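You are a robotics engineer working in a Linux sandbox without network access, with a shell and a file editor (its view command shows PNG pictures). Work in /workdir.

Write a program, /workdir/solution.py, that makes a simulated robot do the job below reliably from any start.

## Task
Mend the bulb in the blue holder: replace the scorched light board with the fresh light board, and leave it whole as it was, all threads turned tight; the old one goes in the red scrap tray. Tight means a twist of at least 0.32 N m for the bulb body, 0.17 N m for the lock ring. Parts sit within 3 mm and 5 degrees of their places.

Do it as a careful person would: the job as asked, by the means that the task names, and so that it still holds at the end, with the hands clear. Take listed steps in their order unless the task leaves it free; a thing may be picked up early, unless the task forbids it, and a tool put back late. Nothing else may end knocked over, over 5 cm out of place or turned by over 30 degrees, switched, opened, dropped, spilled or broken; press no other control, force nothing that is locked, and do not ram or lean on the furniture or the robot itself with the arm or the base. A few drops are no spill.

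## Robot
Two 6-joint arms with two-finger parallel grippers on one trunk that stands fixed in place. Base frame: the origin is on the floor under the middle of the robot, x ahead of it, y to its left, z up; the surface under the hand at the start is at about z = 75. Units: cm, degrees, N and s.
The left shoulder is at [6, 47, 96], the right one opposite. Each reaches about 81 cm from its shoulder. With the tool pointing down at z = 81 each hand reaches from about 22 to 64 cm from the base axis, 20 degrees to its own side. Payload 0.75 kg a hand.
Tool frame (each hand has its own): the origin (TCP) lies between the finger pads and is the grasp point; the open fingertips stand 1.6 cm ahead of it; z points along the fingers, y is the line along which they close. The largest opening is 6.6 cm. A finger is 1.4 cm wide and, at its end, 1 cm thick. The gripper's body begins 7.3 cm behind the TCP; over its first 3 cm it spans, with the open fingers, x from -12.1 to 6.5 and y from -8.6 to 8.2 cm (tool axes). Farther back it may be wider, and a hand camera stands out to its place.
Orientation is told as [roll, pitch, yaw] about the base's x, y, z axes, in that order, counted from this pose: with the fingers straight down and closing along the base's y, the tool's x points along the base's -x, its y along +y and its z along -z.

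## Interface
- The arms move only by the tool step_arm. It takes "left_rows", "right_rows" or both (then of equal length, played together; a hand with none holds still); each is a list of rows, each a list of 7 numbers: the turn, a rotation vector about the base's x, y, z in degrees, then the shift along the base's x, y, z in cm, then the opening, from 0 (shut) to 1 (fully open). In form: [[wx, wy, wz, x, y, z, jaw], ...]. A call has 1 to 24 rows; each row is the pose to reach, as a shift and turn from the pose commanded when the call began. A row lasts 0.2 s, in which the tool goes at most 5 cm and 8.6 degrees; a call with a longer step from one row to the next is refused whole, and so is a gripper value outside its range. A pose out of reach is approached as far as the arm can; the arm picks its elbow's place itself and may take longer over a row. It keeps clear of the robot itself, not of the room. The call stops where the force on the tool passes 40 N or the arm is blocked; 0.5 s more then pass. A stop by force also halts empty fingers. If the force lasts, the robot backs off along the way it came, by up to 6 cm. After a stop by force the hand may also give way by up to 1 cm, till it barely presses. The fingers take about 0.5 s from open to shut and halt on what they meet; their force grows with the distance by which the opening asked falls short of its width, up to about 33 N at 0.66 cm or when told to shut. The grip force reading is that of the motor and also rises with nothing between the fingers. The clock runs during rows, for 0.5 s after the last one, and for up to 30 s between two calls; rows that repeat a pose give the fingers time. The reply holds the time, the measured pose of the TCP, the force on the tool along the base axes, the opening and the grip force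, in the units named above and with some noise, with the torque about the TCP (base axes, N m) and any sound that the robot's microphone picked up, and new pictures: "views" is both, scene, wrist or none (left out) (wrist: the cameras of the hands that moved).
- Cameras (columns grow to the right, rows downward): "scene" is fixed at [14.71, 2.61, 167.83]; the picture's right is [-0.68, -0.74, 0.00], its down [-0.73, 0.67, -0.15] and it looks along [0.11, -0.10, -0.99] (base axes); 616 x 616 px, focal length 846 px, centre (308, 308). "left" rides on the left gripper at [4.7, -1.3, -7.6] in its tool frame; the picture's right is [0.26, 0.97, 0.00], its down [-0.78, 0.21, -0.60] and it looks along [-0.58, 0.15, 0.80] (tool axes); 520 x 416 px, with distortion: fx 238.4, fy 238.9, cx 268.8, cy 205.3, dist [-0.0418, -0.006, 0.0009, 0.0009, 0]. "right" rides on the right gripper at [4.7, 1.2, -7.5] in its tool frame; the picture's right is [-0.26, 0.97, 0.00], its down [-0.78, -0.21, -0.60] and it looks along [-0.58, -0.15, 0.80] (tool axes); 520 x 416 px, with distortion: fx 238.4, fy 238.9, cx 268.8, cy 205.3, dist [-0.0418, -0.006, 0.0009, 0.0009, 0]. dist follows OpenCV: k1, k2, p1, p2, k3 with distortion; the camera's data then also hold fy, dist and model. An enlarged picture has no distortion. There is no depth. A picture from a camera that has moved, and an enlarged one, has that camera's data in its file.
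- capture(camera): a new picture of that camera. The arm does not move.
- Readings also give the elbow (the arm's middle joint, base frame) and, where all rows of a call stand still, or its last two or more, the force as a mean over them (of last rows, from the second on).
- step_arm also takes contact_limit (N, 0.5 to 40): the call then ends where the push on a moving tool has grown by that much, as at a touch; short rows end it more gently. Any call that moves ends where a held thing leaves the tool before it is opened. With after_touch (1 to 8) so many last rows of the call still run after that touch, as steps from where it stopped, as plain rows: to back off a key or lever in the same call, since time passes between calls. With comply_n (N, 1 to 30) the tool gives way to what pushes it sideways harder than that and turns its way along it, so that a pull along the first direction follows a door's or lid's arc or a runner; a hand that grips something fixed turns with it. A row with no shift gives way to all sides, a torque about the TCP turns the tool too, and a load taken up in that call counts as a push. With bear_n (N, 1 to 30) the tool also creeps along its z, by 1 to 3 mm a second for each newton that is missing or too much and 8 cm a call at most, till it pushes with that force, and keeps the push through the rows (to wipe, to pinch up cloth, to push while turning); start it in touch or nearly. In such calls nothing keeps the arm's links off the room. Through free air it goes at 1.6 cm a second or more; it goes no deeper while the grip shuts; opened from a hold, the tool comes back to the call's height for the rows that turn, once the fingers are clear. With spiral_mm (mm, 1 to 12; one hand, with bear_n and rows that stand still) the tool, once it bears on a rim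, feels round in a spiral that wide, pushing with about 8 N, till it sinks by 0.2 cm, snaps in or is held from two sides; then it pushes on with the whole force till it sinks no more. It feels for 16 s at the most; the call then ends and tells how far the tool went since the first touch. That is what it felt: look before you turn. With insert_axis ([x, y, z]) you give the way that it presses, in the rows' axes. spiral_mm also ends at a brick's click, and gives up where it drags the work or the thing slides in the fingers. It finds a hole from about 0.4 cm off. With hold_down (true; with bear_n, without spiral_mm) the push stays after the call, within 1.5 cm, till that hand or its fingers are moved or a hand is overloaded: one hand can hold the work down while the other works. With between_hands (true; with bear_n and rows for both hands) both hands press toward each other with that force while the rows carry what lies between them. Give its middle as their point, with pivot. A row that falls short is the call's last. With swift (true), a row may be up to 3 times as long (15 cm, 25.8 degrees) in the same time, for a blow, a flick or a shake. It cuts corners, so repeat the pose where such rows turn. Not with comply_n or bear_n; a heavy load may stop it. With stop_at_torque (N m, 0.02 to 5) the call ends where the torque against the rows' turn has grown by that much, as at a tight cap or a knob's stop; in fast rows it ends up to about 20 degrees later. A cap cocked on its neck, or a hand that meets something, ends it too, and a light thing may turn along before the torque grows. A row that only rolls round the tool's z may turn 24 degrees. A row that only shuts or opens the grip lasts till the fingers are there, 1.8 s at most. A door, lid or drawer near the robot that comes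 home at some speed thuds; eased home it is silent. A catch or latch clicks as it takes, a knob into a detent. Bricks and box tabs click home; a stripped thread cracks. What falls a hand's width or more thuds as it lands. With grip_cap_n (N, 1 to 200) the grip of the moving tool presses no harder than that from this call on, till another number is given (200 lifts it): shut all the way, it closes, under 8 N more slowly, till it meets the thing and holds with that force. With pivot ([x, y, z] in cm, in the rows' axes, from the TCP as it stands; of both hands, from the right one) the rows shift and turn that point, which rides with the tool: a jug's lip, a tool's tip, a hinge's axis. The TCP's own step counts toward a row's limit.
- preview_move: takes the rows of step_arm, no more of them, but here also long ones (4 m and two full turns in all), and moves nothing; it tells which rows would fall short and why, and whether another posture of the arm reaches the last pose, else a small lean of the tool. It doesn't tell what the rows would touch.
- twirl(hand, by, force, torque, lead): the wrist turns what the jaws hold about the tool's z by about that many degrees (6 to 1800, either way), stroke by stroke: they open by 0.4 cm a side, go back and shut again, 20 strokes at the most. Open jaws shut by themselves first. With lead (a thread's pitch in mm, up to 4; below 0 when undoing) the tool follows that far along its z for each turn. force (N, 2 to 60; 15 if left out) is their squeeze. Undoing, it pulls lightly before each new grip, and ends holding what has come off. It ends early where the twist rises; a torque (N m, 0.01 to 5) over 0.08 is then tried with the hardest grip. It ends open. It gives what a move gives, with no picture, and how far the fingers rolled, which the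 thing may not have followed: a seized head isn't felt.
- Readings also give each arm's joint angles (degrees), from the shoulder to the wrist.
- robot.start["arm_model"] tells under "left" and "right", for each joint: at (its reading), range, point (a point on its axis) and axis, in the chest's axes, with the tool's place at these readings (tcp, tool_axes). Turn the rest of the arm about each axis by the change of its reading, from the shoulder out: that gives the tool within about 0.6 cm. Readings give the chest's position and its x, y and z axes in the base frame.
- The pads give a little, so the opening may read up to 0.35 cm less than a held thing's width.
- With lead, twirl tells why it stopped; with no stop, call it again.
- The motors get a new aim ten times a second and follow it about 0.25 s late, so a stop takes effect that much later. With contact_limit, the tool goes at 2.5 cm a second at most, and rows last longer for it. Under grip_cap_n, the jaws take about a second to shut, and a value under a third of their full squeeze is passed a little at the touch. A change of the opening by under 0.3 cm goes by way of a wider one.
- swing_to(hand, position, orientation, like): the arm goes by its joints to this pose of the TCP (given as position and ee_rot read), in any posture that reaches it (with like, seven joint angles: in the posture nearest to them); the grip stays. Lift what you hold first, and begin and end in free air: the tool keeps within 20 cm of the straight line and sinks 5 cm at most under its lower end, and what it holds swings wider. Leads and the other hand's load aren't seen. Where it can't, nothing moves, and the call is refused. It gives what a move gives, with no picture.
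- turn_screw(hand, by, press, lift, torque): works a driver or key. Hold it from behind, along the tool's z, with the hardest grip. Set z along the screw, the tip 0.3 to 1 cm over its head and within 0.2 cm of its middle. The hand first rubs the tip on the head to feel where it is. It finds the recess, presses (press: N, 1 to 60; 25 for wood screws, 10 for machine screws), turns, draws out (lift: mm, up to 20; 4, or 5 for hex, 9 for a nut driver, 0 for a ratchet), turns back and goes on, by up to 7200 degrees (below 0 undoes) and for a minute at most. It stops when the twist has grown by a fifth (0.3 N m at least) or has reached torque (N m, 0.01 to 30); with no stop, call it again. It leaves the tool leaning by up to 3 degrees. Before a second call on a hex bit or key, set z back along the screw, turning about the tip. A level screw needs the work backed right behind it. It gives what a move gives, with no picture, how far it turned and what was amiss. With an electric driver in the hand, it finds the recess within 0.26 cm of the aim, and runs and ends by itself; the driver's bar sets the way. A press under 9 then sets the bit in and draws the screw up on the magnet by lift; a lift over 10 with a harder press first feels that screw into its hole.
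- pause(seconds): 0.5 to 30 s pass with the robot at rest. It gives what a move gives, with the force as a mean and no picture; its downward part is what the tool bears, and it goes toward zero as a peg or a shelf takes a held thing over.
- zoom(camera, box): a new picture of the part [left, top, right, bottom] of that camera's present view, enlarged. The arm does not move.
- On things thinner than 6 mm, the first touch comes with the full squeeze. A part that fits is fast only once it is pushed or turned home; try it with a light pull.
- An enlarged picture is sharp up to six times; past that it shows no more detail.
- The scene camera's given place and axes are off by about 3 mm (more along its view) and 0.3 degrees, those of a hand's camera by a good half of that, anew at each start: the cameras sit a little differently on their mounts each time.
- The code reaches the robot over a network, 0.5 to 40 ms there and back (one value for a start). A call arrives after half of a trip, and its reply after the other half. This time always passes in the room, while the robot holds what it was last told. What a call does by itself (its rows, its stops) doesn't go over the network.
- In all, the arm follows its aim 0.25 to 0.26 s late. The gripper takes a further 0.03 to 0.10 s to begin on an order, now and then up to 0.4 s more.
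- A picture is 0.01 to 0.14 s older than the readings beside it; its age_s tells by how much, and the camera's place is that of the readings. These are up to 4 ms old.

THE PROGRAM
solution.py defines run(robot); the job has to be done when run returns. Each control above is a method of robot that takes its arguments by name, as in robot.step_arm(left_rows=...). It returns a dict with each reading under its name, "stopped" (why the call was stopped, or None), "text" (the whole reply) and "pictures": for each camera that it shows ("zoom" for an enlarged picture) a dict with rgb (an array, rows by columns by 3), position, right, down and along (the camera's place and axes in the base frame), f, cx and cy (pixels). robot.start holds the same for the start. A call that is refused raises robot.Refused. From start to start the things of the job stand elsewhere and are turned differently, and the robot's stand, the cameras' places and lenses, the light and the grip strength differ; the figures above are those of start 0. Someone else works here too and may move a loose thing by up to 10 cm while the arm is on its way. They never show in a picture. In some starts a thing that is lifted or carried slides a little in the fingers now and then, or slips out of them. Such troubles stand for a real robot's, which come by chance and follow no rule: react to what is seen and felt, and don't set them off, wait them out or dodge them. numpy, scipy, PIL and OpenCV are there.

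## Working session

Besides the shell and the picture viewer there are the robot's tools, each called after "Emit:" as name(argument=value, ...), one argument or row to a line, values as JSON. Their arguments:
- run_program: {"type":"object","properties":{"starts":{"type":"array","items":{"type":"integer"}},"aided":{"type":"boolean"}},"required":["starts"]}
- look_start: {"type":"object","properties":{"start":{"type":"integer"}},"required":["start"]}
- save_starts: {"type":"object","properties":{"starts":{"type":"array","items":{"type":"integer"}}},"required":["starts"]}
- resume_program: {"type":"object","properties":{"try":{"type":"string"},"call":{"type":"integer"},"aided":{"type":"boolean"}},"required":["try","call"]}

Start 0 reads:
t: 0.0
left_position: [34.45, 7.48, 100.09]
left_ee_rot: [0.9, 0.5, -0.3]
left_ft_force: [0.3, 0.1, 0.1]
left_moment: [0.02, 0.06, -0.01]
left_gripper_width: 6.61
left_gripper_force: 0.0
left_joint angles: [54.3, 27.3, 0.0, 62.4, -0.1, 91.3, 54.0]
left_elbow: [16.97, 31.68, 120.03]
right_position: [35.4, -21.98, 104.76]
right_ee_rot: [-0.4, 0.8, 0.2]
right_ft_force: [0.3, -0.4, 0.5]
right_moment: [-0.02, 0.01, 0.0]
right_gripper_width: 6.6
right_gripper_force: 0.0
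right_joint angles: [40.3, 5.7, 0.0, 85.3, 0.2, 89.9, 40.0]
right_elbow: [12.94, -41.32, 125.19]
chest position: [-0.0, 0.0, 95.99]
chest axes: [[1.0, -0.0002, 0.0], [0.0002, 1.0, 0.0], [0.0, 0.0, 1.0]]
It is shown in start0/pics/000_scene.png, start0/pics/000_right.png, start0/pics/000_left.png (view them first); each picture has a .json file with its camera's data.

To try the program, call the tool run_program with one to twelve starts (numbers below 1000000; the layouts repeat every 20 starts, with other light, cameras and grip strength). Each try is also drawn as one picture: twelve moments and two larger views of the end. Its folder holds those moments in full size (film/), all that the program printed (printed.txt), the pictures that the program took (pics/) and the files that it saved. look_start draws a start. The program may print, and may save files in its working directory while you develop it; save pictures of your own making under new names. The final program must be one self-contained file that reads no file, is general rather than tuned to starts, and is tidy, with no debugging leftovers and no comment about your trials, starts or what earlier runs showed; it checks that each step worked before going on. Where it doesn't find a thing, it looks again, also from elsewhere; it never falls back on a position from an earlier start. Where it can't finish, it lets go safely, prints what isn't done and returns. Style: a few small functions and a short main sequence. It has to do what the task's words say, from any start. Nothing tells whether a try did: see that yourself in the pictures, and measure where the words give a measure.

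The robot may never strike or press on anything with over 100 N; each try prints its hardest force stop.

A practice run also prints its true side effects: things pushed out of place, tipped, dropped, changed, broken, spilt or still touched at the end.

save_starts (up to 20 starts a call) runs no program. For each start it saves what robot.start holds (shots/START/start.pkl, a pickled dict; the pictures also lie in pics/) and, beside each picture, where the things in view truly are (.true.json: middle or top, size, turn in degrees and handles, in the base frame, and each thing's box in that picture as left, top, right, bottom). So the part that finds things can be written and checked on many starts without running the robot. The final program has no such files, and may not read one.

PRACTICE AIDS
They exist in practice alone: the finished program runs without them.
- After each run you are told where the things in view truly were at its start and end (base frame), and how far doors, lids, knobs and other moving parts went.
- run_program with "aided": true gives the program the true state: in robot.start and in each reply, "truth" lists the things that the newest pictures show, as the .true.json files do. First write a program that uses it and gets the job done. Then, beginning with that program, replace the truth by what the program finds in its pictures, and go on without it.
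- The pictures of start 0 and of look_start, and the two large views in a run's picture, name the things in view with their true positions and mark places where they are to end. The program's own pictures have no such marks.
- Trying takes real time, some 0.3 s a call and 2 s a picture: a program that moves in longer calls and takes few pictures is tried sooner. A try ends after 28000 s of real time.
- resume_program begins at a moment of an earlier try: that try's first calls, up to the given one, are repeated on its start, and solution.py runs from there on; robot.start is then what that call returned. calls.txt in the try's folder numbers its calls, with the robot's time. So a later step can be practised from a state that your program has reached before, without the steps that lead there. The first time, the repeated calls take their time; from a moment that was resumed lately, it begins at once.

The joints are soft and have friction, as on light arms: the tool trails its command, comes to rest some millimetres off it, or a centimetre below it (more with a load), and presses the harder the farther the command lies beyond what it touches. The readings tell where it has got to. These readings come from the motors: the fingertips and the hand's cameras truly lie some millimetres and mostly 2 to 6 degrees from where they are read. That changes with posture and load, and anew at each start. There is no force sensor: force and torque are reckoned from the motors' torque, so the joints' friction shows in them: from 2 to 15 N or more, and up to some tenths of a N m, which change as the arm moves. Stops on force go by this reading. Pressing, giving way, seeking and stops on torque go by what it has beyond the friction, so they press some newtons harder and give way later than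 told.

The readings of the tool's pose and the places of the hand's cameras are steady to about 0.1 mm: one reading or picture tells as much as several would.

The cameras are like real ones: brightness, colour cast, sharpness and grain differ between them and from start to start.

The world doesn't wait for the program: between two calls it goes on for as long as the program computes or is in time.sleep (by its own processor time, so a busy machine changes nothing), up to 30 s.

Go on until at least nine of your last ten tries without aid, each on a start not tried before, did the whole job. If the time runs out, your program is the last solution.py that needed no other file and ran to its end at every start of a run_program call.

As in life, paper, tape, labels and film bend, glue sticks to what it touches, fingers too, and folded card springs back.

```bash
cd /workdir; ls -laR . | head -50; cat start0/pics/*.json; nproc; free -g; python3 -c "import cv2, scipy, numpy; print(cv2.__version__, scipy.__version__, numpy.__version__)"
```

```text
.:
total 16
drwxr-xr-x  4 agent agent 4096 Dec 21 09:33 .
drwxr-xr-x 22 root  root  4096 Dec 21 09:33 ..
drwxr-xr-x  2 agent agent 4096 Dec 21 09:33 pics
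drwxr-xr-x  3 agent agent 4096 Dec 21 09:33 start0

./pics:
total 8
drwxr-xr-x 2 agent agent 4096 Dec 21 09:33 .
drwxr-xr-x 4 agent agent 4096 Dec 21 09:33 ..

./start0:
total 12
drwxr-xr-x 3 agent agent 4096 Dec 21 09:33 .
drwxr-xr-x 4 agent agent 4096 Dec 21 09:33 ..
drwxr-xr-x 2 agent agent 4096 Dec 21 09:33 pics

./start0/pics:
total 1112
drwxr-xr-x 2 agent agent   4096 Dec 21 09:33 .
drwxr-xr-x 3 agent agent   4096 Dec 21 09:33 ..
-rw-r--r-- 1 agent agent    270 Jan  1  1970 000_left.json
-rw-r--r-- 1 agent agent 313960 Jan  1  1970 000_left.png
-rw-r--r-- 1 agent agent    277 Jan  1  1970 000_right.json
-rw-r--r-- 1 agent agent 288895 Jan  1  1970 000_right.png
-rw-r--r-- 1 agent agent    192 Jan  1  1970 000_scene.json
-rw-r--r-- 1 agent agent 508581 Jan  1  1970 000_scene.png
{"position": [29.82, 6.11, 107.66], "right": [-0.2517, 0.9676, 0.0175], "down": [0.7821, 0.1927, 0.5925], "along": [0.57, 0.1628, -0.8053], "f": 238.4, "cx": 268.8, "cy": 205.3, "fy": 238.9, "dist": [-0.0418, -0.006, 0.0009, 0.0009, 0], "model": "radial", "age_s": 0.03}{"position": [30.85, -20.61, 112.39], "right": [0.2518, 0.9677, -0.0094], "down": [0.7848, -0.1985, 0.5871], "along": [0.5663, -0.1553, -0.8095], "f": 238.4, "cx": 268.8, "cy": 205.3, "fy": 238.9, "dist": [-0.0418, -0.006, 0.0009, 0.0009, 0], "model": "radial", "age_s": 0.021}{"position": [14.71, 2.61, 167.83], "right": [-0.677, -0.736, 0.0], "down": [-0.7273, 0.669, -0.1531], "along": [0.1127, -0.1037, -0.9882], "f": 846.2, "cx": 308.0, "cy": 308.0, "age_s": 0.12}2
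               total        used        free      shared  buff/cache   available
Mem:               3           0           3           0           0           3
Swap:              0           0           0
4.12.0 1.16.1 2.3.5
```

View /workdir/start0/pics/000_scene.png

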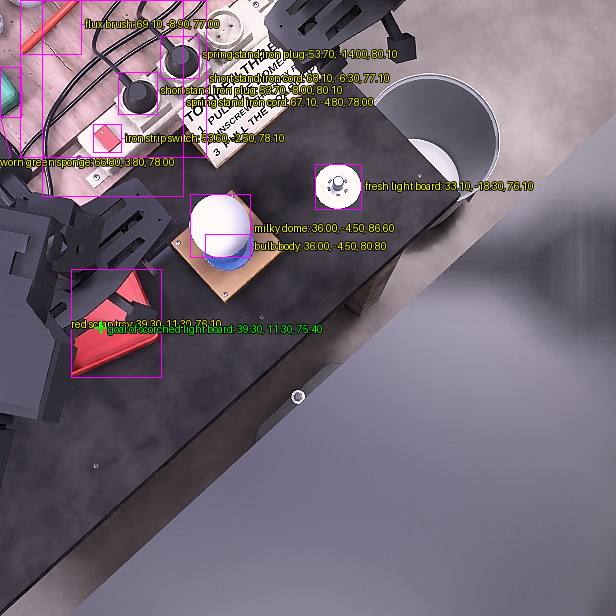

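View /workdir/start0/pics/000_right.png

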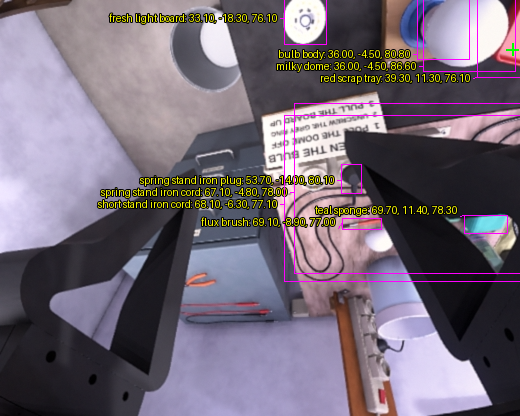

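View /workdir/start0/pics/000_left.png

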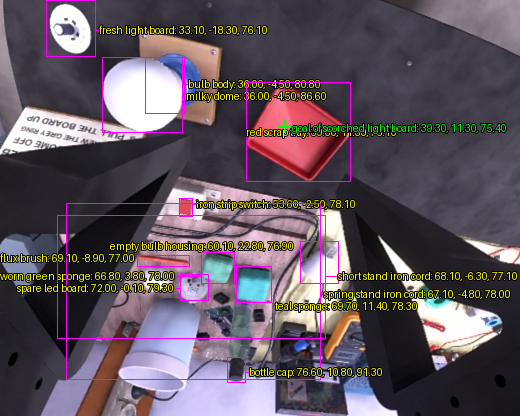

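Emit:
save_starts(
  starts=[0,1,2,3,4,5,6,7,8,9,10,11,12,13,14,15,16,17,18,19],
)

```text
shots/0: start.pkl, pics/000_scene.true.json, pics/000_right.true.json, pics/000_left.true.json
shots/1: start.pkl, pics/000_scene.true.json, pics/000_right.true.json, pics/000_left.true.json
shots/2: start.pkl, pics/000_scene.true.json, pics/000_right.true.json, pics/000_left.true.json
shots/3: start.pkl, pics/000_scene.true.json, pics/000_right.true.json, pics/000_left.true.json
shots/4: start.pkl, pics/000_scene.true.json, pics/000_right.true.json, pics/000_left.true.json
shots/5: start.pkl, pics/000_scene.true.json, pics/000_right.true.json, pics/000_left.true.json
shots/6: start.pkl, pics/000_scene.true.json, pics/000_right.true.json, pics/000_left.true.json
shots/7: start.pkl, pics/000_scene.true.json, pics/000_right.true.json, pics/000_left.true.json
shots/8: start.pkl, pics/000_scene.true.json, pics/000_right.true.json, pics/000_left.true.json
shots/9: start.pkl, pics/000_scene.true.json, pics/000_right.true.json, pics/000_left.true.json
shots/10: start.pkl, pics/000_scene.true.json, pics/000_right.true.json, pics/000_left.true.json
shots/11: start.pkl, pics/000_scene.true.json, pics/000_right.true.json, pics/000_left.true.json
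shots/12: start.pkl, pics/000_scene.true.json, pics/000_right.true.json, pics/000_left.true.json
shots/13: start.pkl, pics/000_scene.true.json, pics/000_right.true.json, pics/000_left.true.json
shots/14: start.pkl, pics/000_scene.true.json, pics/000_right.true.json, pics/000_left.true.json
shots/15: start.pkl, pics/000_scene.true.json, pics/000_right.true.json, pics/000_left.true.json
shots/16: start.pkl, pics/000_scene.true.json, pics/000_right.true.json, pics/000_left.true.json
shots/17: start.pkl, pics/000_scene.true.json, pics/000_right.true.json, pics/000_left.true.json
shots/18: start.pkl, pics/000_scene.true.json, pics/000_right.true.json, pics/000_left.true.json
shots/19: start.pkl, pics/000_scene.true.json, pics/000_right.true.json, pics/000_left.true.json
```

```bash
cd /workdir; ls shots/0 shots/0/pics; cat shots/0/pics/000_scene.true.json; echo; cat shots/0/pics/000_left.true.json; echo; python3 -c "
import pickle, pprint, numpy as np
np.set_printoptions(threshold=10)
d=pickle.load(open('shots/0/start.pkl','rb'))
pprint.pprint(d,width=160)
"
```

```text
shots/0:
pics
start.pkl

shots/0/pics:
000_left.json
000_left.png
000_left.true.json
000_right.json
000_right.png
000_right.true.json
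000_scene.json
000_scene.png
000_scene.true.json
{"time_s": 0.0, "things": [{"name": "bulb body", "centre": [36.0, -4.5, 80.8], "size": [5.8, 5.8, 7.3], "yaw": -90.0, "tilt": 0, "foot_top_z": [77.1, 84.4], "box": [205, 234, 250, 257]}, {"name": "fresh light board", "centre": [33.1, -18.3, 76.1], "size": [5.2, 5.2, 2.2], "yaw": 46.0, "tilt": 0, "foot_top_z": [75.0, 77.2], "box": [315, 164, 361, 209]}, {"name": "milky dome", "centre": [36.0, -4.5, 86.6], "size": [5.9, 5.9, 4.2], "yaw": -90.0, "tilt": 0, "foot_top_z": [84.5, 88.6], "box": [190, 194, 250, 257]}, {"name": "red scrap tray", "top": [39.3, 11.3, 75.4], "size": [10.0, 8.0], "yaw": -108.0}, {"name": "red scrap tray", "centre": [39.3, 11.3, 76.1], "size": [11.0, 9.0, 2.2], "yaw": -108.0, "tilt": 0, "foot_top_z": [75.0, 77.2], "box": [71, 269, 161, 377]}, {"name": "spring stand iron plug", "centre": [53.7, -14.0, 80.1], "size": [3.4, 3.4, 4.2], "yaw": 90.0, "tilt": 0, "foot_top_z": [78.0, 82.2], "box": [160, 36, 199, 78]}, {"name": "iron strip switch", "centre": [53.6, -2.5, 78.1], "moves": "turns", "axis": [0.0, 1.0, 0.0], "pivot": [53.7, -2.5, 77.8], "now": -12.0, "shut_open": [-12.0, 12.0], "box": [93, 124, 121, 152]}, {"name": "short stand iron plug", "centre": [53.7, -8.0, 80.1], "size": [3.4, 3.4, 4.2], "yaw": 90.0, "tilt": 0, "foot_top_z": [78.0, 82.2], "box": [118, 72, 157, 114]}, {"name": "empty bulb housing", "centre": [60.1, 22.8, 76.9], "size": [5.8, 5.7, 7.3], "yaw": 71.0, "tilt": 76, "foot_top_z": [73.0, 80.9]}, {"name": "worn green sponge", "centre": [66.8, 3.8, 78.0], "corners": [[69.7, 5.8, 78.3], [64.4, 6.4, 78.3], [63.9, 1.7, 78.3], [69.2, 1.2, 78.3]], "top_z": 79.5, "box": [0, 67, 21, 117]}, {"name": "spring stand iron cord", "centre": [67.1, -4.8, 78.0], "corners": [[86.2, -22.4, 76.8], [84.8, 16.0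, 89.3], [52.8, 19.4, 75.5], [63.2, -23.1, 76.8]], "top_z": 89.8, "box": [42, 0, 183, 196]}, {"name": "teal sponge", "centre": [69.7, 11.4, 78.3], "corners": [[73.2, 8.8, 78.7], [72.8, 14.4, 78.7], [66.2, 13.9, 78.7], [66.6, 8.4, 78.7]], "top_z": 80.1}, {"name": "short stand iron cord", "centre": [68.1, -6.3, 77.1], "corners": [[90.5, -23.0, 76.7], [77.1, 26.2, 83.3], [54.1, 19.1, 75.2], [63.1, -26.0, 76.7]], "top_z": 83.4, "box": [20, 0, 206, 157]}, {"name": "bottle cap", "centre": [76.6, 10.8, 91.3], "size": [2.5, 2.5, 3.0], "yaw": -90.0, "tilt": 0, "foot_top_z": [89.8, 92.8]}, {"name": "spare led board", "centre": [72.0, -0.1, 79.3], "size": [5.3, 5.2, 1.4], "yaw": -93.0, "tilt": 77, "foot_top_z": [76.6, 82.0]}, {"name": "flux brush", "centre": [69.1, -8.9, 77.0], "size": [13.8, 1.0, 1.0], "yaw": -85.0, "tilt": 0, "foot_top_z": [76.5, 77.5], "box": [20, 0, 81, 54]}]}
{"time_s": 0.0, "things": [{"name": "bulb body", "centre": [36.0, -4.5, 80.8], "size": [5.8, 5.8, 7.3], "yaw": -90.0, "tilt": 0, "foot_top_z": [77.1, 84.4], "box": [145, 57, 184, 113]}, {"name": "fresh light board", "centre": [33.1, -18.3, 76.1], "size": [5.2, 5.2, 2.2], "yaw": 46.0, "tilt": 0, "foot_top_z": [75.0, 77.2], "box": [46, 0, 95, 56]}, {"name": "milky dome", "centre": [36.0, -4.5, 86.6], "size": [5.9, 5.9, 4.2], "yaw": -90.0, "tilt": 0, "foot_top_z": [84.5, 88.6], "box": [102, 57, 182, 132]}, {"name": "red scrap tray", "top": [39.3, 11.3, 75.4], "size": [10.0, 8.0], "yaw": -108.0}, {"name": "red scrap tray", "centre": [39.3, 11.3, 76.1], "size": [11.0, 9.0, 2.2], "yaw": -108.0, "tilt": 0, "foot_top_z": [75.0, 77.2], "box": [246, 82, 350, 181]}, {"name": "spring stand iron plug", "centre": [53.7, -14.0, 80.1], "size": [3.4, 3.4, 4.2], "yaw": 90.0, "tilt": 0, "foot_top_z": [78.0, 82.2]}, {"name":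 "iron strip switch", "centre": [53.6, -2.5, 78.1], "moves": "turns", "axis": [0.0, 1.0, 0.0], "pivot": [53.7, -2.5, 77.8], "now": -12.0, "shut_open": [-12.0, 12.0], "box": [179, 198, 192, 216]}, {"name": "short stand iron plug", "centre": [53.7, -8.0, 80.1], "size": [3.4, 3.4, 4.2], "yaw": 90.0, "tilt": 0, "foot_top_z": [78.0, 82.2]}, {"name": "empty bulb housing", "centre": [60.1, 22.8, 76.9], "size": [5.8, 5.7, 7.3], "yaw": 71.0, "tilt": 76, "foot_top_z": [73.0, 80.9], "box": [300, 241, 338, 283]}, {"name": "worn green sponge", "centre": [66.8, 3.8, 78.0], "corners": [[69.7, 5.8, 78.3], [64.4, 6.4, 78.3], [63.9, 1.7, 78.3], [69.2, 1.2, 78.3]], "top_z": 79.5, "box": [201, 252, 234, 283]}, {"name": "spring stand iron cord", "centre": [67.1, -4.8, 78.0], "corners": [[86.2, -22.4, 76.8], [84.8, 16.0, 89.3], [52.8, 19.4, 75.5], [63.2, -23.1, 76.8]], "top_z": 89.8, "box": [66, 203, 320, 379]}, {"name": "teal sponge", "centre": [69.7, 11.4, 78.3], "corners": [[73.2, 8.8, 78.7], [72.8, 14.4, 78.7], [66.2, 13.9, 78.7], [66.6, 8.4, 78.7]], "top_z": 80.1, "box": [236, 266, 271, 302]}, {"name": "short stand iron cord", "centre": [68.1, -6.3, 77.1], "corners": [[90.5, -23.0, 76.7], [77.1, 26.2, 83.3], [54.1, 19.1, 75.2], [63.1, -26.0, 76.7]], "top_z": 83.4, "box": [57, 215, 325, 338]}, {"name": "bottle cap", "centre": [76.6, 10.8, 91.3], "size": [2.5, 2.5, 3.0], "yaw": -90.0, "tilt": 0, "foot_top_z": [89.8, 92.8], "box": [227, 357, 245, 382]}, {"name": "spare led board", "centre": [72.0, -0.1, 79.3], "size": [5.3, 5.2, 1.4], "yaw": -93.0, "tilt": 77, "foot_top_z": [76.6, 82.0], "box": [180, 274, 208, 300]}, {"name": "flux brush", "centre": [69.1, -8.9, 77.0], "size": [13.8, 1.0, 1.0], "yaw": -85.0, "tilt": 0, "foot_top_z": [76.5, 77.5], "box": [137, 255, 189, 266]}]}
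{'arm_model': {'left': {'at': [54.28, 27.32, 0.01, 62.42, -0.05, 91.29, 53.98],
                        'axis': [[0.0, 0.0, -1.0],
                                 [0.8119, 0.5838, 0.0],
                                 [0.0, 0.0, 0.0],
                                 [0.8119, 0.5838, 0.0],
                                 [-0.5838, 0.8119, -0.0045],
                                 [0.8119, 0.5838, 0.0009],
                                 [0.0098, -0.0152, 0.9998]],
                        'point': [[6.0, 47.0, -4.8],
                                  [6.0, 47.0, 0.0],
                                  [6.0, 47.0, 0.0],
                                  [17.13, 31.53, 23.92],
                                  [28.8, 15.29, 24.01],
                                  [34.64, 7.17, 24.06],
                                  [34.54, 7.33, 13.58]],
                        'range': [[-175.0, 175.0], [-104.0, 70.0], [0.0, 0.0], [2.0, 178.0], [-175.0, 175.0], [-105.0, 126.0], [-175.0, 175.0]],
                        'slides': [False, False, False, False, False, False, False],
                        'tcp': [34.45, 7.47, 4.08],
                        'tool_axes': [[-0.9999, 0.0044, 0.0091], [0.0046, 0.9999, 0.0152], [-0.009, 0.0152, -0.9998]]},
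               'right': {'at': [40.29, 5.71, 0.0, 85.27, 0.22, 89.88, 39.99],
                         'axis': [[0.0, 0.0, 1.0],
                                  [-0.6467, 0.7627, 0.0],
                                  [0.0, 0.0, 0.0],
                                  [-0.6467, 0.7627, 0.0],
                                  [0.7626, 0.6466, -0.0172],
                                  [-0.6467, 0.7628, 0.0038],
                                  [-0.014, -0.0069, -0.9999]],
                         'point': [[6.0, -47.0, -4.8],
                                   [6.0, -47.0, 0.0],
                                   [6.0, -47.0, 0.0],
                                   [12.8, -41.24, 29.26],
                                   [28.05, -28.3, 28.91],
                                   [35.68, -21.84, 28.74],
                                   [35.53, -21.91, 18.27]],
                         'range': [[-175.0, 175.0], [-104.0, 70.0], [0.0, 0.0], [2.0, 178.0], [-175.0, 175.0], [-105.0, 126.0], [-175.0, 175.0]],
                         'slides': [False, False, False, False, False, False, False],
                         'tcp': [35.4, -21.98, 8.77],
                         'tool_axes': [[-0.9999, -0.0044, 0.0132], [-0.0044, 1.0, -0.0068], [-0.0132, -0.0069, -0.9999]]}},
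 'chest axes': [[1.0, -0.0002, 0.0], [0.0002, 1.0, 0.0], [0.0, 0.0, 1.0]],
 'chest position': [-0.0, 0.0, 95.99],
 'left_ee_rot': [0.9, 0.5, -0.3],
 'left_elbow': [16.97, 31.68, 120.03],
 'left_ft_force': [0.3, 0.1, 0.1],
 'left_gripper_force': 0.0,
 'left_gripper_width': 6.61,
 'left_joint angles': [54.3, 27.3, 0.0, 62.4, -0.1, 91.3, 54.0],
 'left_moment': [0.02, 0.06, -0.01],
 'left_position': [34.45, 7.48, 100.09],
 'pictures': {'left': {'age_s': 0.03,
                       'along': array([ 0.57  ,  0.1628, -0.8053]),
                       'cx': 268.8,
                       'cy': 205.3,
                       'dist': array([-0.0418, -0.006 ,  0.0009,  0.0009,  0.    ]),
                       'down': array([0.7821, 0.1927, 0.5925]),
                       'f': 238.4,
                       'fy': 238.9,
                       'model': 'radial',
                       'position': array([ 29.82,   6.11, 107.66]),
                       'rgb': array([[[163, 149, 159],
        [163, 149, 158],
        [160, 147, 156],
        ...,
        [157, 144, 155],
        [156, 143, 155],
        [154, 142, 154]],

       [[162, 149, 156],
        [163, 150, 159],
        [160, 149, 157],
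        ...,
        [155, 143, 154],
        [157, 144, 156],
        [155, 143, 154]],

       [[162, 149, 156],
        [161, 149, 156],
        [160, 149, 157],
        ...,
        [155, 143, 154],
        [157, 145, 156],
        [155, 143, 153]],

       ...,

       [[ 41,  37,  44],
        [ 40,  37,  45],
        [ 38,  36,  44],
        ...,
        [ 23,  21,  27],
        [ 21,  20,  26],
        [ 22,  21,  26]],

       [[ 40,  37,  44],
        [ 40,  37,  44],
        [ 40,  37,  45],
        ...,
        [ 23,  20,  26],
        [ 23,  21,  27],
        [ 24,  21,  27]],

       [[ 40,  38,  43],
        [ 40,  37,  44],
        [ 40,  36,  44],
        ...,
        [ 23,  20,  26],
        [ 23,  20,  26],
        [ 23,  20,  26]]], shape=(416, 520, 3), dtype=uint8),
                       'right': array([-0.2517,  0.9676,  0.0175])},
              'right': {'age_s': 0.021,
                        'along': array([ 0.5663, -0.1553, -0.8095]),
                        'cx': 268.8,
                        'cy': 205.3,
                        'dist': array([-0.0418, -0.006 ,  0.0009,  0.0009,  0.    ]),
                        'down': array([ 0.7848, -0.1985,  0.5871]),
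                        'f': 238.4,
                        'fy': 238.9,
                        'model': 'radial',
                        'position': array([ 30.85, -20.61, 112.39]),
                        'rgb': array([[[117,  91,  82],
        [ 93,  71,  66],
        [ 80,  63,  62],
        ...,
        [117,  20,  27],
        [123,  20,  29],
        [128,  23,  32]],

       [[ 97,  75,  69],
        [ 83,  64,  60],
        [ 78,  62,  62],
        ...,
        [119,  20,  28],
        [126,  23,  31],
        [130,  24,  32]],

       [[ 83,  63,  60],
        [ 81,  64,  61],
        [ 78,  62,  62],
        ...,
        [123,  22,  30],
        [130,  24,  33],
        [132,  24,  33]],

       ...,

       [[ 18,  13,  17],
        [ 17,  13,  16],
        [ 16,  13,  16],
        ...,
        [ 11,  11,  14],
        [ 13,  12,  14],
        [ 12,  11,  14]],

       [[ 17,  12,  16],
        [ 17,  13,  16],
        [ 16,  12,  16],
        ...,
        [ 13,  12,  15],
        [ 14,  13,  16],
        [ 11,  11,  13]],

       [[ 17,  14,  18],
        [ 16,  12,  16],
        [ 16,  12,  16],
        ...,
        [ 13,  11,  15],
        [ 13,  11,  14],
        [ 13,  13,  16]]], shape=(416, 520, 3), dtype=uint8),
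                        'right': array([ 0.2518,  0.9677, -0.0094])},
              'scene': {'age_s': 0.12,
                        'along': array([ 0.1127, -0.1037, -0.9882]),
                        'cx': 308.0,
                        'cy': 308.0,
                        'down': array([-0.7273,  0.669 , -0.1531]),
                        'f': 846.2,
                        'position': array([ 14.71,   2.61, 167.83]),
                        'rgb': array([[[155, 126, 138],
        [153, 125, 137],
        [149, 121, 133],
        ...,
        [161, 145, 152],
        [161, 145, 152],
        [163, 147, 155]],

       [[163, 134, 147],
        [156, 127, 139],
        [151, 123, 135],
        ...,
        [158, 142, 149],
        [159, 144, 150],
        [163, 149, 155]],

       [[155, 125, 139],
        [153, 124, 137],
        [150, 121, 133],
        ...,
        [160, 144, 150],
        [162, 146, 152],
        [161, 147, 152]],

       ...,

       [[ 39,  35,  39],
        [ 38,  34,  38],
        [ 20,  14,  20],
        ...,
        [ 89,  86,  97],
        [ 89,  86,  97],
        [ 91,  88, 100]],

       [[ 27,  21,  26],
        [ 19,  13,  17],
        [150, 141, 147],
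        ...,
        [ 93,  90, 101],
        [ 91,  87,  99],
        [ 93,  89, 101]],

       [[ 19,  13,  17],
        [187, 178, 184],
        [155, 143, 150],
        ...,
        [ 94,  89, 100],
        [ 93,  88,  99],
        [ 95,  90, 102]]], shape=(616, 616, 3), dtype=uint8),
                        'right': array([-0.677, -0.736,  0.   ])}},
 'right_ee_rot': [-0.4, 0.8, 0.2],
 'right_elbow': [12.94, -41.32, 125.19],
 'right_ft_force': [0.3, -0.4, 0.5],
 'right_gripper_force': 0.0,
 'right_gripper_width': 6.6,
 'right_joint angles': [40.3, 5.7, 0.0, 85.3, 0.2, 89.9, 40.0],
 'right_moment': [-0.02, 0.01, 0.0],
 'right_position': [35.4, -21.98, 104.76],
 'stopped': None,
 't': 0.0,
 'text': 't: 0.0\n'
         'left_position: [34.45, 7.48, 100.09]\n'
         'left_ee_rot: [0.9, 0.5, -0.3]\n'
         'left_ft_force: [0.3, 0.1, 0.1]\n'
         'left_moment: [0.02, 0.06, -0.01]\n'
         'left_gripper_width: 6.61\n'
         'left_gripper_force: 0.0\n'
         'left_joint angles: [54.3, 27.3, 0.0, 62.4, -0.1, 91.3, 54.0]\n'
         'left_elbow: [16.97, 31.68, 120.03]\n'
         'right_position: [35.4, -21.98, 104.76]\n'
         'right_ee_rot: [-0.4, 0.8, 0.2]\n'
         'right_ft_force: [0.3, -0.4, 0.5]\n'
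         'right_moment: [-0.02, 0.01, 0.0]\n'
         'right_gripper_width: 6.6\n'
         'right_gripper_force: 0.0\n'
         'right_joint angles: [40.3, 5.7, 0.0, 85.3, 0.2, 89.9, 40.0]\n'
         'right_elbow: [12.94, -41.32, 125.19]\n'
         'chest position: [-0.0, 0.0, 95.99]\n'
         'chest axes: [[1.0, -0.0002, 0.0], [0.0002, 1.0, 0.0], [0.0, 0.0, 1.0]]'}
```

```bash
cd /workdir; mkdir -p dev; cat > dev/ov.py <<'E'
import pickle, json, numpy as np, cv2
ims=[]
for s in range(20):
    d=pickle.load(open(f'shots/{s}/start.pkl','rb'))
    T={}
    for c in ['scene','left','right']:
        for t in json.load(open(f'shots/{s}/pics/000_{c}.true.json'))['things']:
            if 'centre' in t: T[t['name']]=t
    print(s, *[(n[:5], T[n]['centre'],T[n]['size'],T[n]['yaw']) if n in T else (n,None) for n in ['bulb body','milky dome','fresh light board','red scrap tray']])
    print('    ', d['left_position'], d['right_position'], d['pictures']['scene']['position'], d['pictures']['scene']['f'], d['chest position'], d['arm_model']['left']['point'][1])
    im=d['pictures']['scene']['rgb'].copy()
    cv2.putText(im,str(s),(500,600),0,1.5,(255,255,0),3)
    ims.append(im)
for k in range(4):
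    sub=ims[k*6:k*6+6]
    while len(sub)<6: sub.append(np.zeros_like(ims[0]))
    cv2.imwrite(f'dev/ov{k}.png',np.vstack([np.hstack(sub[:3]),np.hstack(sub[3:])])[...,::-1])
E
python3 dev/ov.py
```

```text
0 ('bulb ', [36.0, -4.5, 80.8], [5.8, 5.8, 7.3], -90.0) ('milky', [36.0, -4.5, 86.6], [5.9, 5.9, 4.2], -90.0) ('fresh', [33.1, -18.3, 76.1], [5.2, 5.2, 2.2], 46.0) ('red s', [39.3, 11.3, 76.1], [11.0, 9.0, 2.2], -108.0)
     [34.45, 7.48, 100.09] [35.4, -21.98, 104.76] [ 14.71   2.61 167.83] 846.2 [-0.0, 0.0, 95.99] [6.0, 47.0, 0.0]
1 ('bulb ', [36.0, 0.5, 80.8], [5.8, 5.8, 7.3], -90.0) ('milky', [36.0, 0.5, 86.6], [5.9, 5.9, 4.2], -90.0) ('fresh', [29.1, -9.0, 76.1], [5.2, 5.2, 2.2], 176.0) ('red s', [32.4, 12.2, 76.1], [11.0, 9.0, 2.2], -72.0)
     [32.9, 12.83, 104.82] [27.47, -8.91, 107.56] [ -0.66  10.34 161.14] 846.2 [-0.01, 0.01, 96.01] [6.0, 47.0, 0.0]
2 ('bulb ', [41.0, 0.5, 80.8], [5.8, 5.8, 7.3], -90.0) ('milky', [41.0, 0.5, 86.6], [5.9, 5.9, 4.2], -90.0) ('fresh', [35.1, 12.9, 76.1], [5.2, 5.2, 2.2], 75.0) ('red s', [49.4, 16.0, 76.1], [11.0, 9.0, 2.2], -77.0)
     [31.34, 16.42, 109.15] [33.64, -10.6, 100.2] [ 45.61   6.33 168.9 ] 826.5 [0.01, 0.0, 96.0] [6.0, 47.0, 0.0]
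3 ('bulb ', [31.0, -4.5, 80.8], [5.8, 5.8, 7.3], -90.0) ('milky', [31.0, -4.5, 86.6], [5.9, 5.9, 4.2], -90.0) ('fresh', [33.5, -14.2, 76.1], [5.2, 5.2, 2.2], 108.0) ('red s', [35.5, 10.0, 76.1], [11.0, 9.0, 2.2], -97.0)
     [33.26, 11.57, 100.19] [31.64, -15.72, 108.15] [ 13.29   7.59 166.88] 846.2 [-0.0, -0.02, 96.0] [6.0, 47.0, 0.0]
4 ('bulb ', [36.0, 0.5, 80.8], [5.8, 5.8, 7.3], -90.0) ('milky', [36.0, 0.5, 86.6], [5.9, 5.9, 4.2], -90.0) ('fresh', [35.4, -10.9, 76.1], [5.2, 5.2, 2.2], -175.0) ('red s', [30.6, 15.4, 76.1], [11.0, 9.0, 2.2], -105.0)
     [32.78, 13.07, 102.36] [32.8, -12.84, 100.23] [ 10.47  23.99 165.48] 846.2 [-0.0, -0.01, 96.0] [6.0, 47.0, 0.0]
5 ('bulb ', [36.0, -4.5, 80.8], [5.8, 5.8, 7.3], -90.0) ('milky', [36.0, -4.5, 86.6], [5.9, 5.9, 4.2], -90.0) ('fresh', [35.7, -14.9, 76.1], [5.2, 5.2, 2.2], 31.0) ('red s', [35.1, 14.6, 76.1], [11.0, 9.0, 2.2], -64.0)
     [33.3, 11.75, 100.23] [30.86, -17.25, 110.72] [ 14.86  -5.38 169.02] 793.0 [-0.01, 0.0, 96.0] [6.0, 47.0, 0.0]
6 ('bulb body', None) ('milky', [46.0, -4.5, 86.6], [5.9, 5.9, 4.2], -90.0) ('fresh', [45.5, -20.4, 76.1], [5.2, 5.2, 2.2], -33.0) ('red s', [43.9, 11.6, 76.1], [11.0, 9.0, 2.2], -75.0)
     [27.26, 9.63, 106.94] [31.01, -16.95, 105.18] [ 58.97  -2.23 167.1 ] 846.2 [0.0, 0.0, 95.99] [6.0, 47.0, 0.0]
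7 ('bulb body', None) ('milky', [46.0, -4.5, 86.6], [5.9, 5.9, 4.2], -90.0) ('fresh', [46.9, -18.6, 76.1], [5.2, 5.2, 2.2], 16.0) ('red s', [42.9, 12.1, 76.1], [11.0, 9.0, 2.2], -55.0)
     [26.91, 10.58, 108.39] [31.23, -16.44, 110.25] [ 48.32  11.24 168.99] 846.2 [0.0, 0.0, 95.98] [6.0, 47.0, 0.0]
8 ('bulb ', [36.0, -9.5, 80.8], [5.8, 5.8, 7.3], -90.0) ('milky', [36.0, -9.5, 86.6], [5.9, 5.9, 4.2], -90.0) ('fresh', [44.6, -9.2, 76.1], [5.2, 5.2, 2.2], 28.0) ('red s', [36.6, 2.6, 76.1], [11.0, 9.0, 2.2], -14.0)
     [28.36, 5.3, 106.79] [28.35, -21.2, 112.08] [ 33.74 -13.48 166.01] 846.2 [0.01, 0.0, 96.0] [6.0, 47.0, 0.0]
9 ('bulb ', [36.0, 0.5, 80.8], [5.8, 5.8, 7.3], -90.0) ('milky', [36.0, 0.5, 86.6], [5.9, 5.9, 4.2], -90.0) ('fresh', [31.9, -14.2, 76.1], [5.2, 5.2, 2.2], 42.0) ('red s', [42.8, 16.4, 76.1], [11.0, 9.0, 2.2], -90.0)
     [31.56, 15.86, 108.55] [33.36, -11.35, 100.21] [ 49.76  10.06 166.38] 751.4 [-0.01, 0.0, 95.99] [6.0, 47.0, 0.0]
10 ('bulb ', [31.0, -4.5, 80.8], [5.8, 5.8, 7.3], -90.0) ('milky', [31.0, -4.5, 86.6], [5.9, 5.9, 4.2], -90.0) ('fresh', [28.2, -15.2, 76.1], [5.2, 5.2, 2.2], 88.0) ('red s', [27.9, 10.5, 76.1], [11.0, 9.0, 2.2], -63.0)
     [33.64, 10.57, 100.17] [37.05, -19.19, 103.02] [  7.56 -15.24 164.5 ] 669.9 [0.01, 0.02, 95.99] [6.0, 47.0, 0.0]
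11 ('bulb ', [46.0, -9.5, 80.8], [5.8, 5.8, 7.3], -90.0) ('milky', [46.0, -9.5, 86.6], [5.9, 5.9, 4.2], -90.0) ('fresh', [43.7, -22.1, 76.1], [5.2, 5.2, 2.2], -108.0) ('red s', [42.7, 4.0, 76.1], [11.0, 9.0, 2.2], -73.0)
     [28.43, 4.97, 107.46] [34.63, -23.35, 106.89] [ 58.07 -12.65 164.16] 846.2 [0.0, 0.01, 95.99] [6.0, 47.0, 0.0]
12 ('bulb ', [31.0, -9.5, 80.8], [5.8, 5.8, 7.3], -90.0) ('milky', [31.0, -9.5, 86.6], [5.9, 5.9, 4.2], -90.0) ('fresh', [30.0, -22.2, 76.1], [5.2, 5.2, 2.2], 176.0) ('red s', [38.2, 3.3, 76.1], [11.0, 9.0, 2.2], 170.0)
     [35.19, 0.87, 100.04] [31.51, -27.4, 111.33] [-11.23 -12.73 197.02] 846.2 [-0.01, -0.0, 95.99] [6.0, 47.0, 0.0]
13 ('bulb ', [31.0, -4.5, 80.8], [5.8, 5.8, 7.3], -90.0) ('milky', [31.0, -4.5, 86.6], [5.9, 5.9, 4.2], -90.0) ('fresh', [27.7, -20.8, 76.1], [5.2, 5.2, 2.2], -152.0) ('red s', [28.2, 9.7, 76.1], [11.0, 9.0, 2.2], -65.0)
     [33.56, 10.81, 100.15] [38.58, -29.32, 109.06] [ -0.67 -27.4  165.9 ] 836.4 [0.02, -0.03, 96.0] [6.0, 47.0, 0.0]
14 ('bulb ', [31.0, -9.5, 80.8], [5.8, 5.8, 7.3], -90.0) ('milky', [31.0, -9.5, 86.6], [5.9, 5.9, 4.2], -90.0) ('fresh', [23.7, -24.2, 76.1], [5.2, 5.2, 2.2], -1.0) ('red s', [34.5, 3.8, 76.1], [11.0, 9.0, 2.2], -105.0)
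     [28.33, 5.43, 104.27] [31.84, -27.11, 111.97] [ 21.33 -22.92 167.1 ] 834.4 [0.01, 0.01, 95.99] [6.0, 47.0, 0.0]
15 ('bulb ', [36.0, 0.5, 80.8], [5.8, 5.8, 7.3], -90.0) ('milky', [36.0, 0.5, 86.6], [5.9, 5.9, 4.2], -90.0) ('fresh', [35.6, -10.2, 76.1], [5.2, 5.2, 2.2], -119.0) ('red s', [42.4, 16.8, 76.1], [11.0, 9.0, 2.2], -121.0)
     [32.5, 13.93, 105.17] [37.26, -18.76, 100.25] [ 37.49  -5.05 169.06] 846.2 [-0.01, -0.01, 96.0] [6.0, 47.0, 0.0]
16 ('bulb ', [41.0, -9.5, 80.8], [5.8, 5.8, 7.3], -90.0) ('milky', [41.0, -9.5, 86.6], [5.9, 5.9, 4.2], -90.0) ('fresh', [42.3, -20.8, 76.1], [5.2, 5.2, 2.2], 113.0) ('red s', [41.1, 4.7, 76.1], [11.0, 9.0, 2.2], -97.0)
     [34.97, 3.72, 100.08] [35.48, -22.0, 105.24] [ 50.93   8.8  164.49] 846.2 [-0.03, -0.01, 96.02] [6.0, 47.0, 0.0]
17 ('bulb ', [31.0, -4.5, 80.8], [5.8, 5.8, 7.3], -90.0) ('milky', [31.0, -4.5, 86.6], [5.9, 5.9, 4.2], -90.0) ('fresh', [32.1, -19.0, 76.1], [5.2, 5.2, 2.2], -38.0) ('red s', [37.8, 9.2, 76.1], [11.0, 9.0, 2.2], -69.0)
     [33.57, 10.82, 100.22] [33.7, -24.73, 110.82] [  2.93  -8.49 165.77] 790.9 [-0.0, -0.0, 96.0] [6.0, 47.0, 0.0]
18 ('bulb ', [41.0, 5.5, 80.8], [5.8, 5.8, 7.3], -90.0) ('milky', [41.0, 5.5, 86.6], [5.9, 5.9, 4.2], -90.0) ('fresh', [38.6, -12.3, 76.1], [5.2, 5.2, 2.2], -172.0) ('red s', [36.7, 23.7, 76.1], [11.0, 9.0, 2.2], -90.0)
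     [30.72, 17.52, 107.12] [28.13, -6.29, 106.86] [ 32.84  15.13 170.49] 769.5 [-0.01, -0.0, 95.99] [6.0, 47.0, 0.0]
19 ('bulb ', [36.0, 5.5, 80.8], [5.8, 5.8, 7.3], -90.0) ('milky', [36.0, 5.5, 86.6], [5.9, 5.9, 4.2], -90.0) ('fresh', [26.9, 9.7, 76.1], [5.2, 5.2, 2.2], 16.0) ('red s', [34.5, 23.3, 76.1], [11.0, 9.0, 2.2], -73.0)
     [29.93, 18.9, 112.03] [35.14, -2.87, 100.01] [  3.56   0.69 164.23] 840.1 [0.0, 0.03, 96.0] [6.0, 47.0, 0.0]
```

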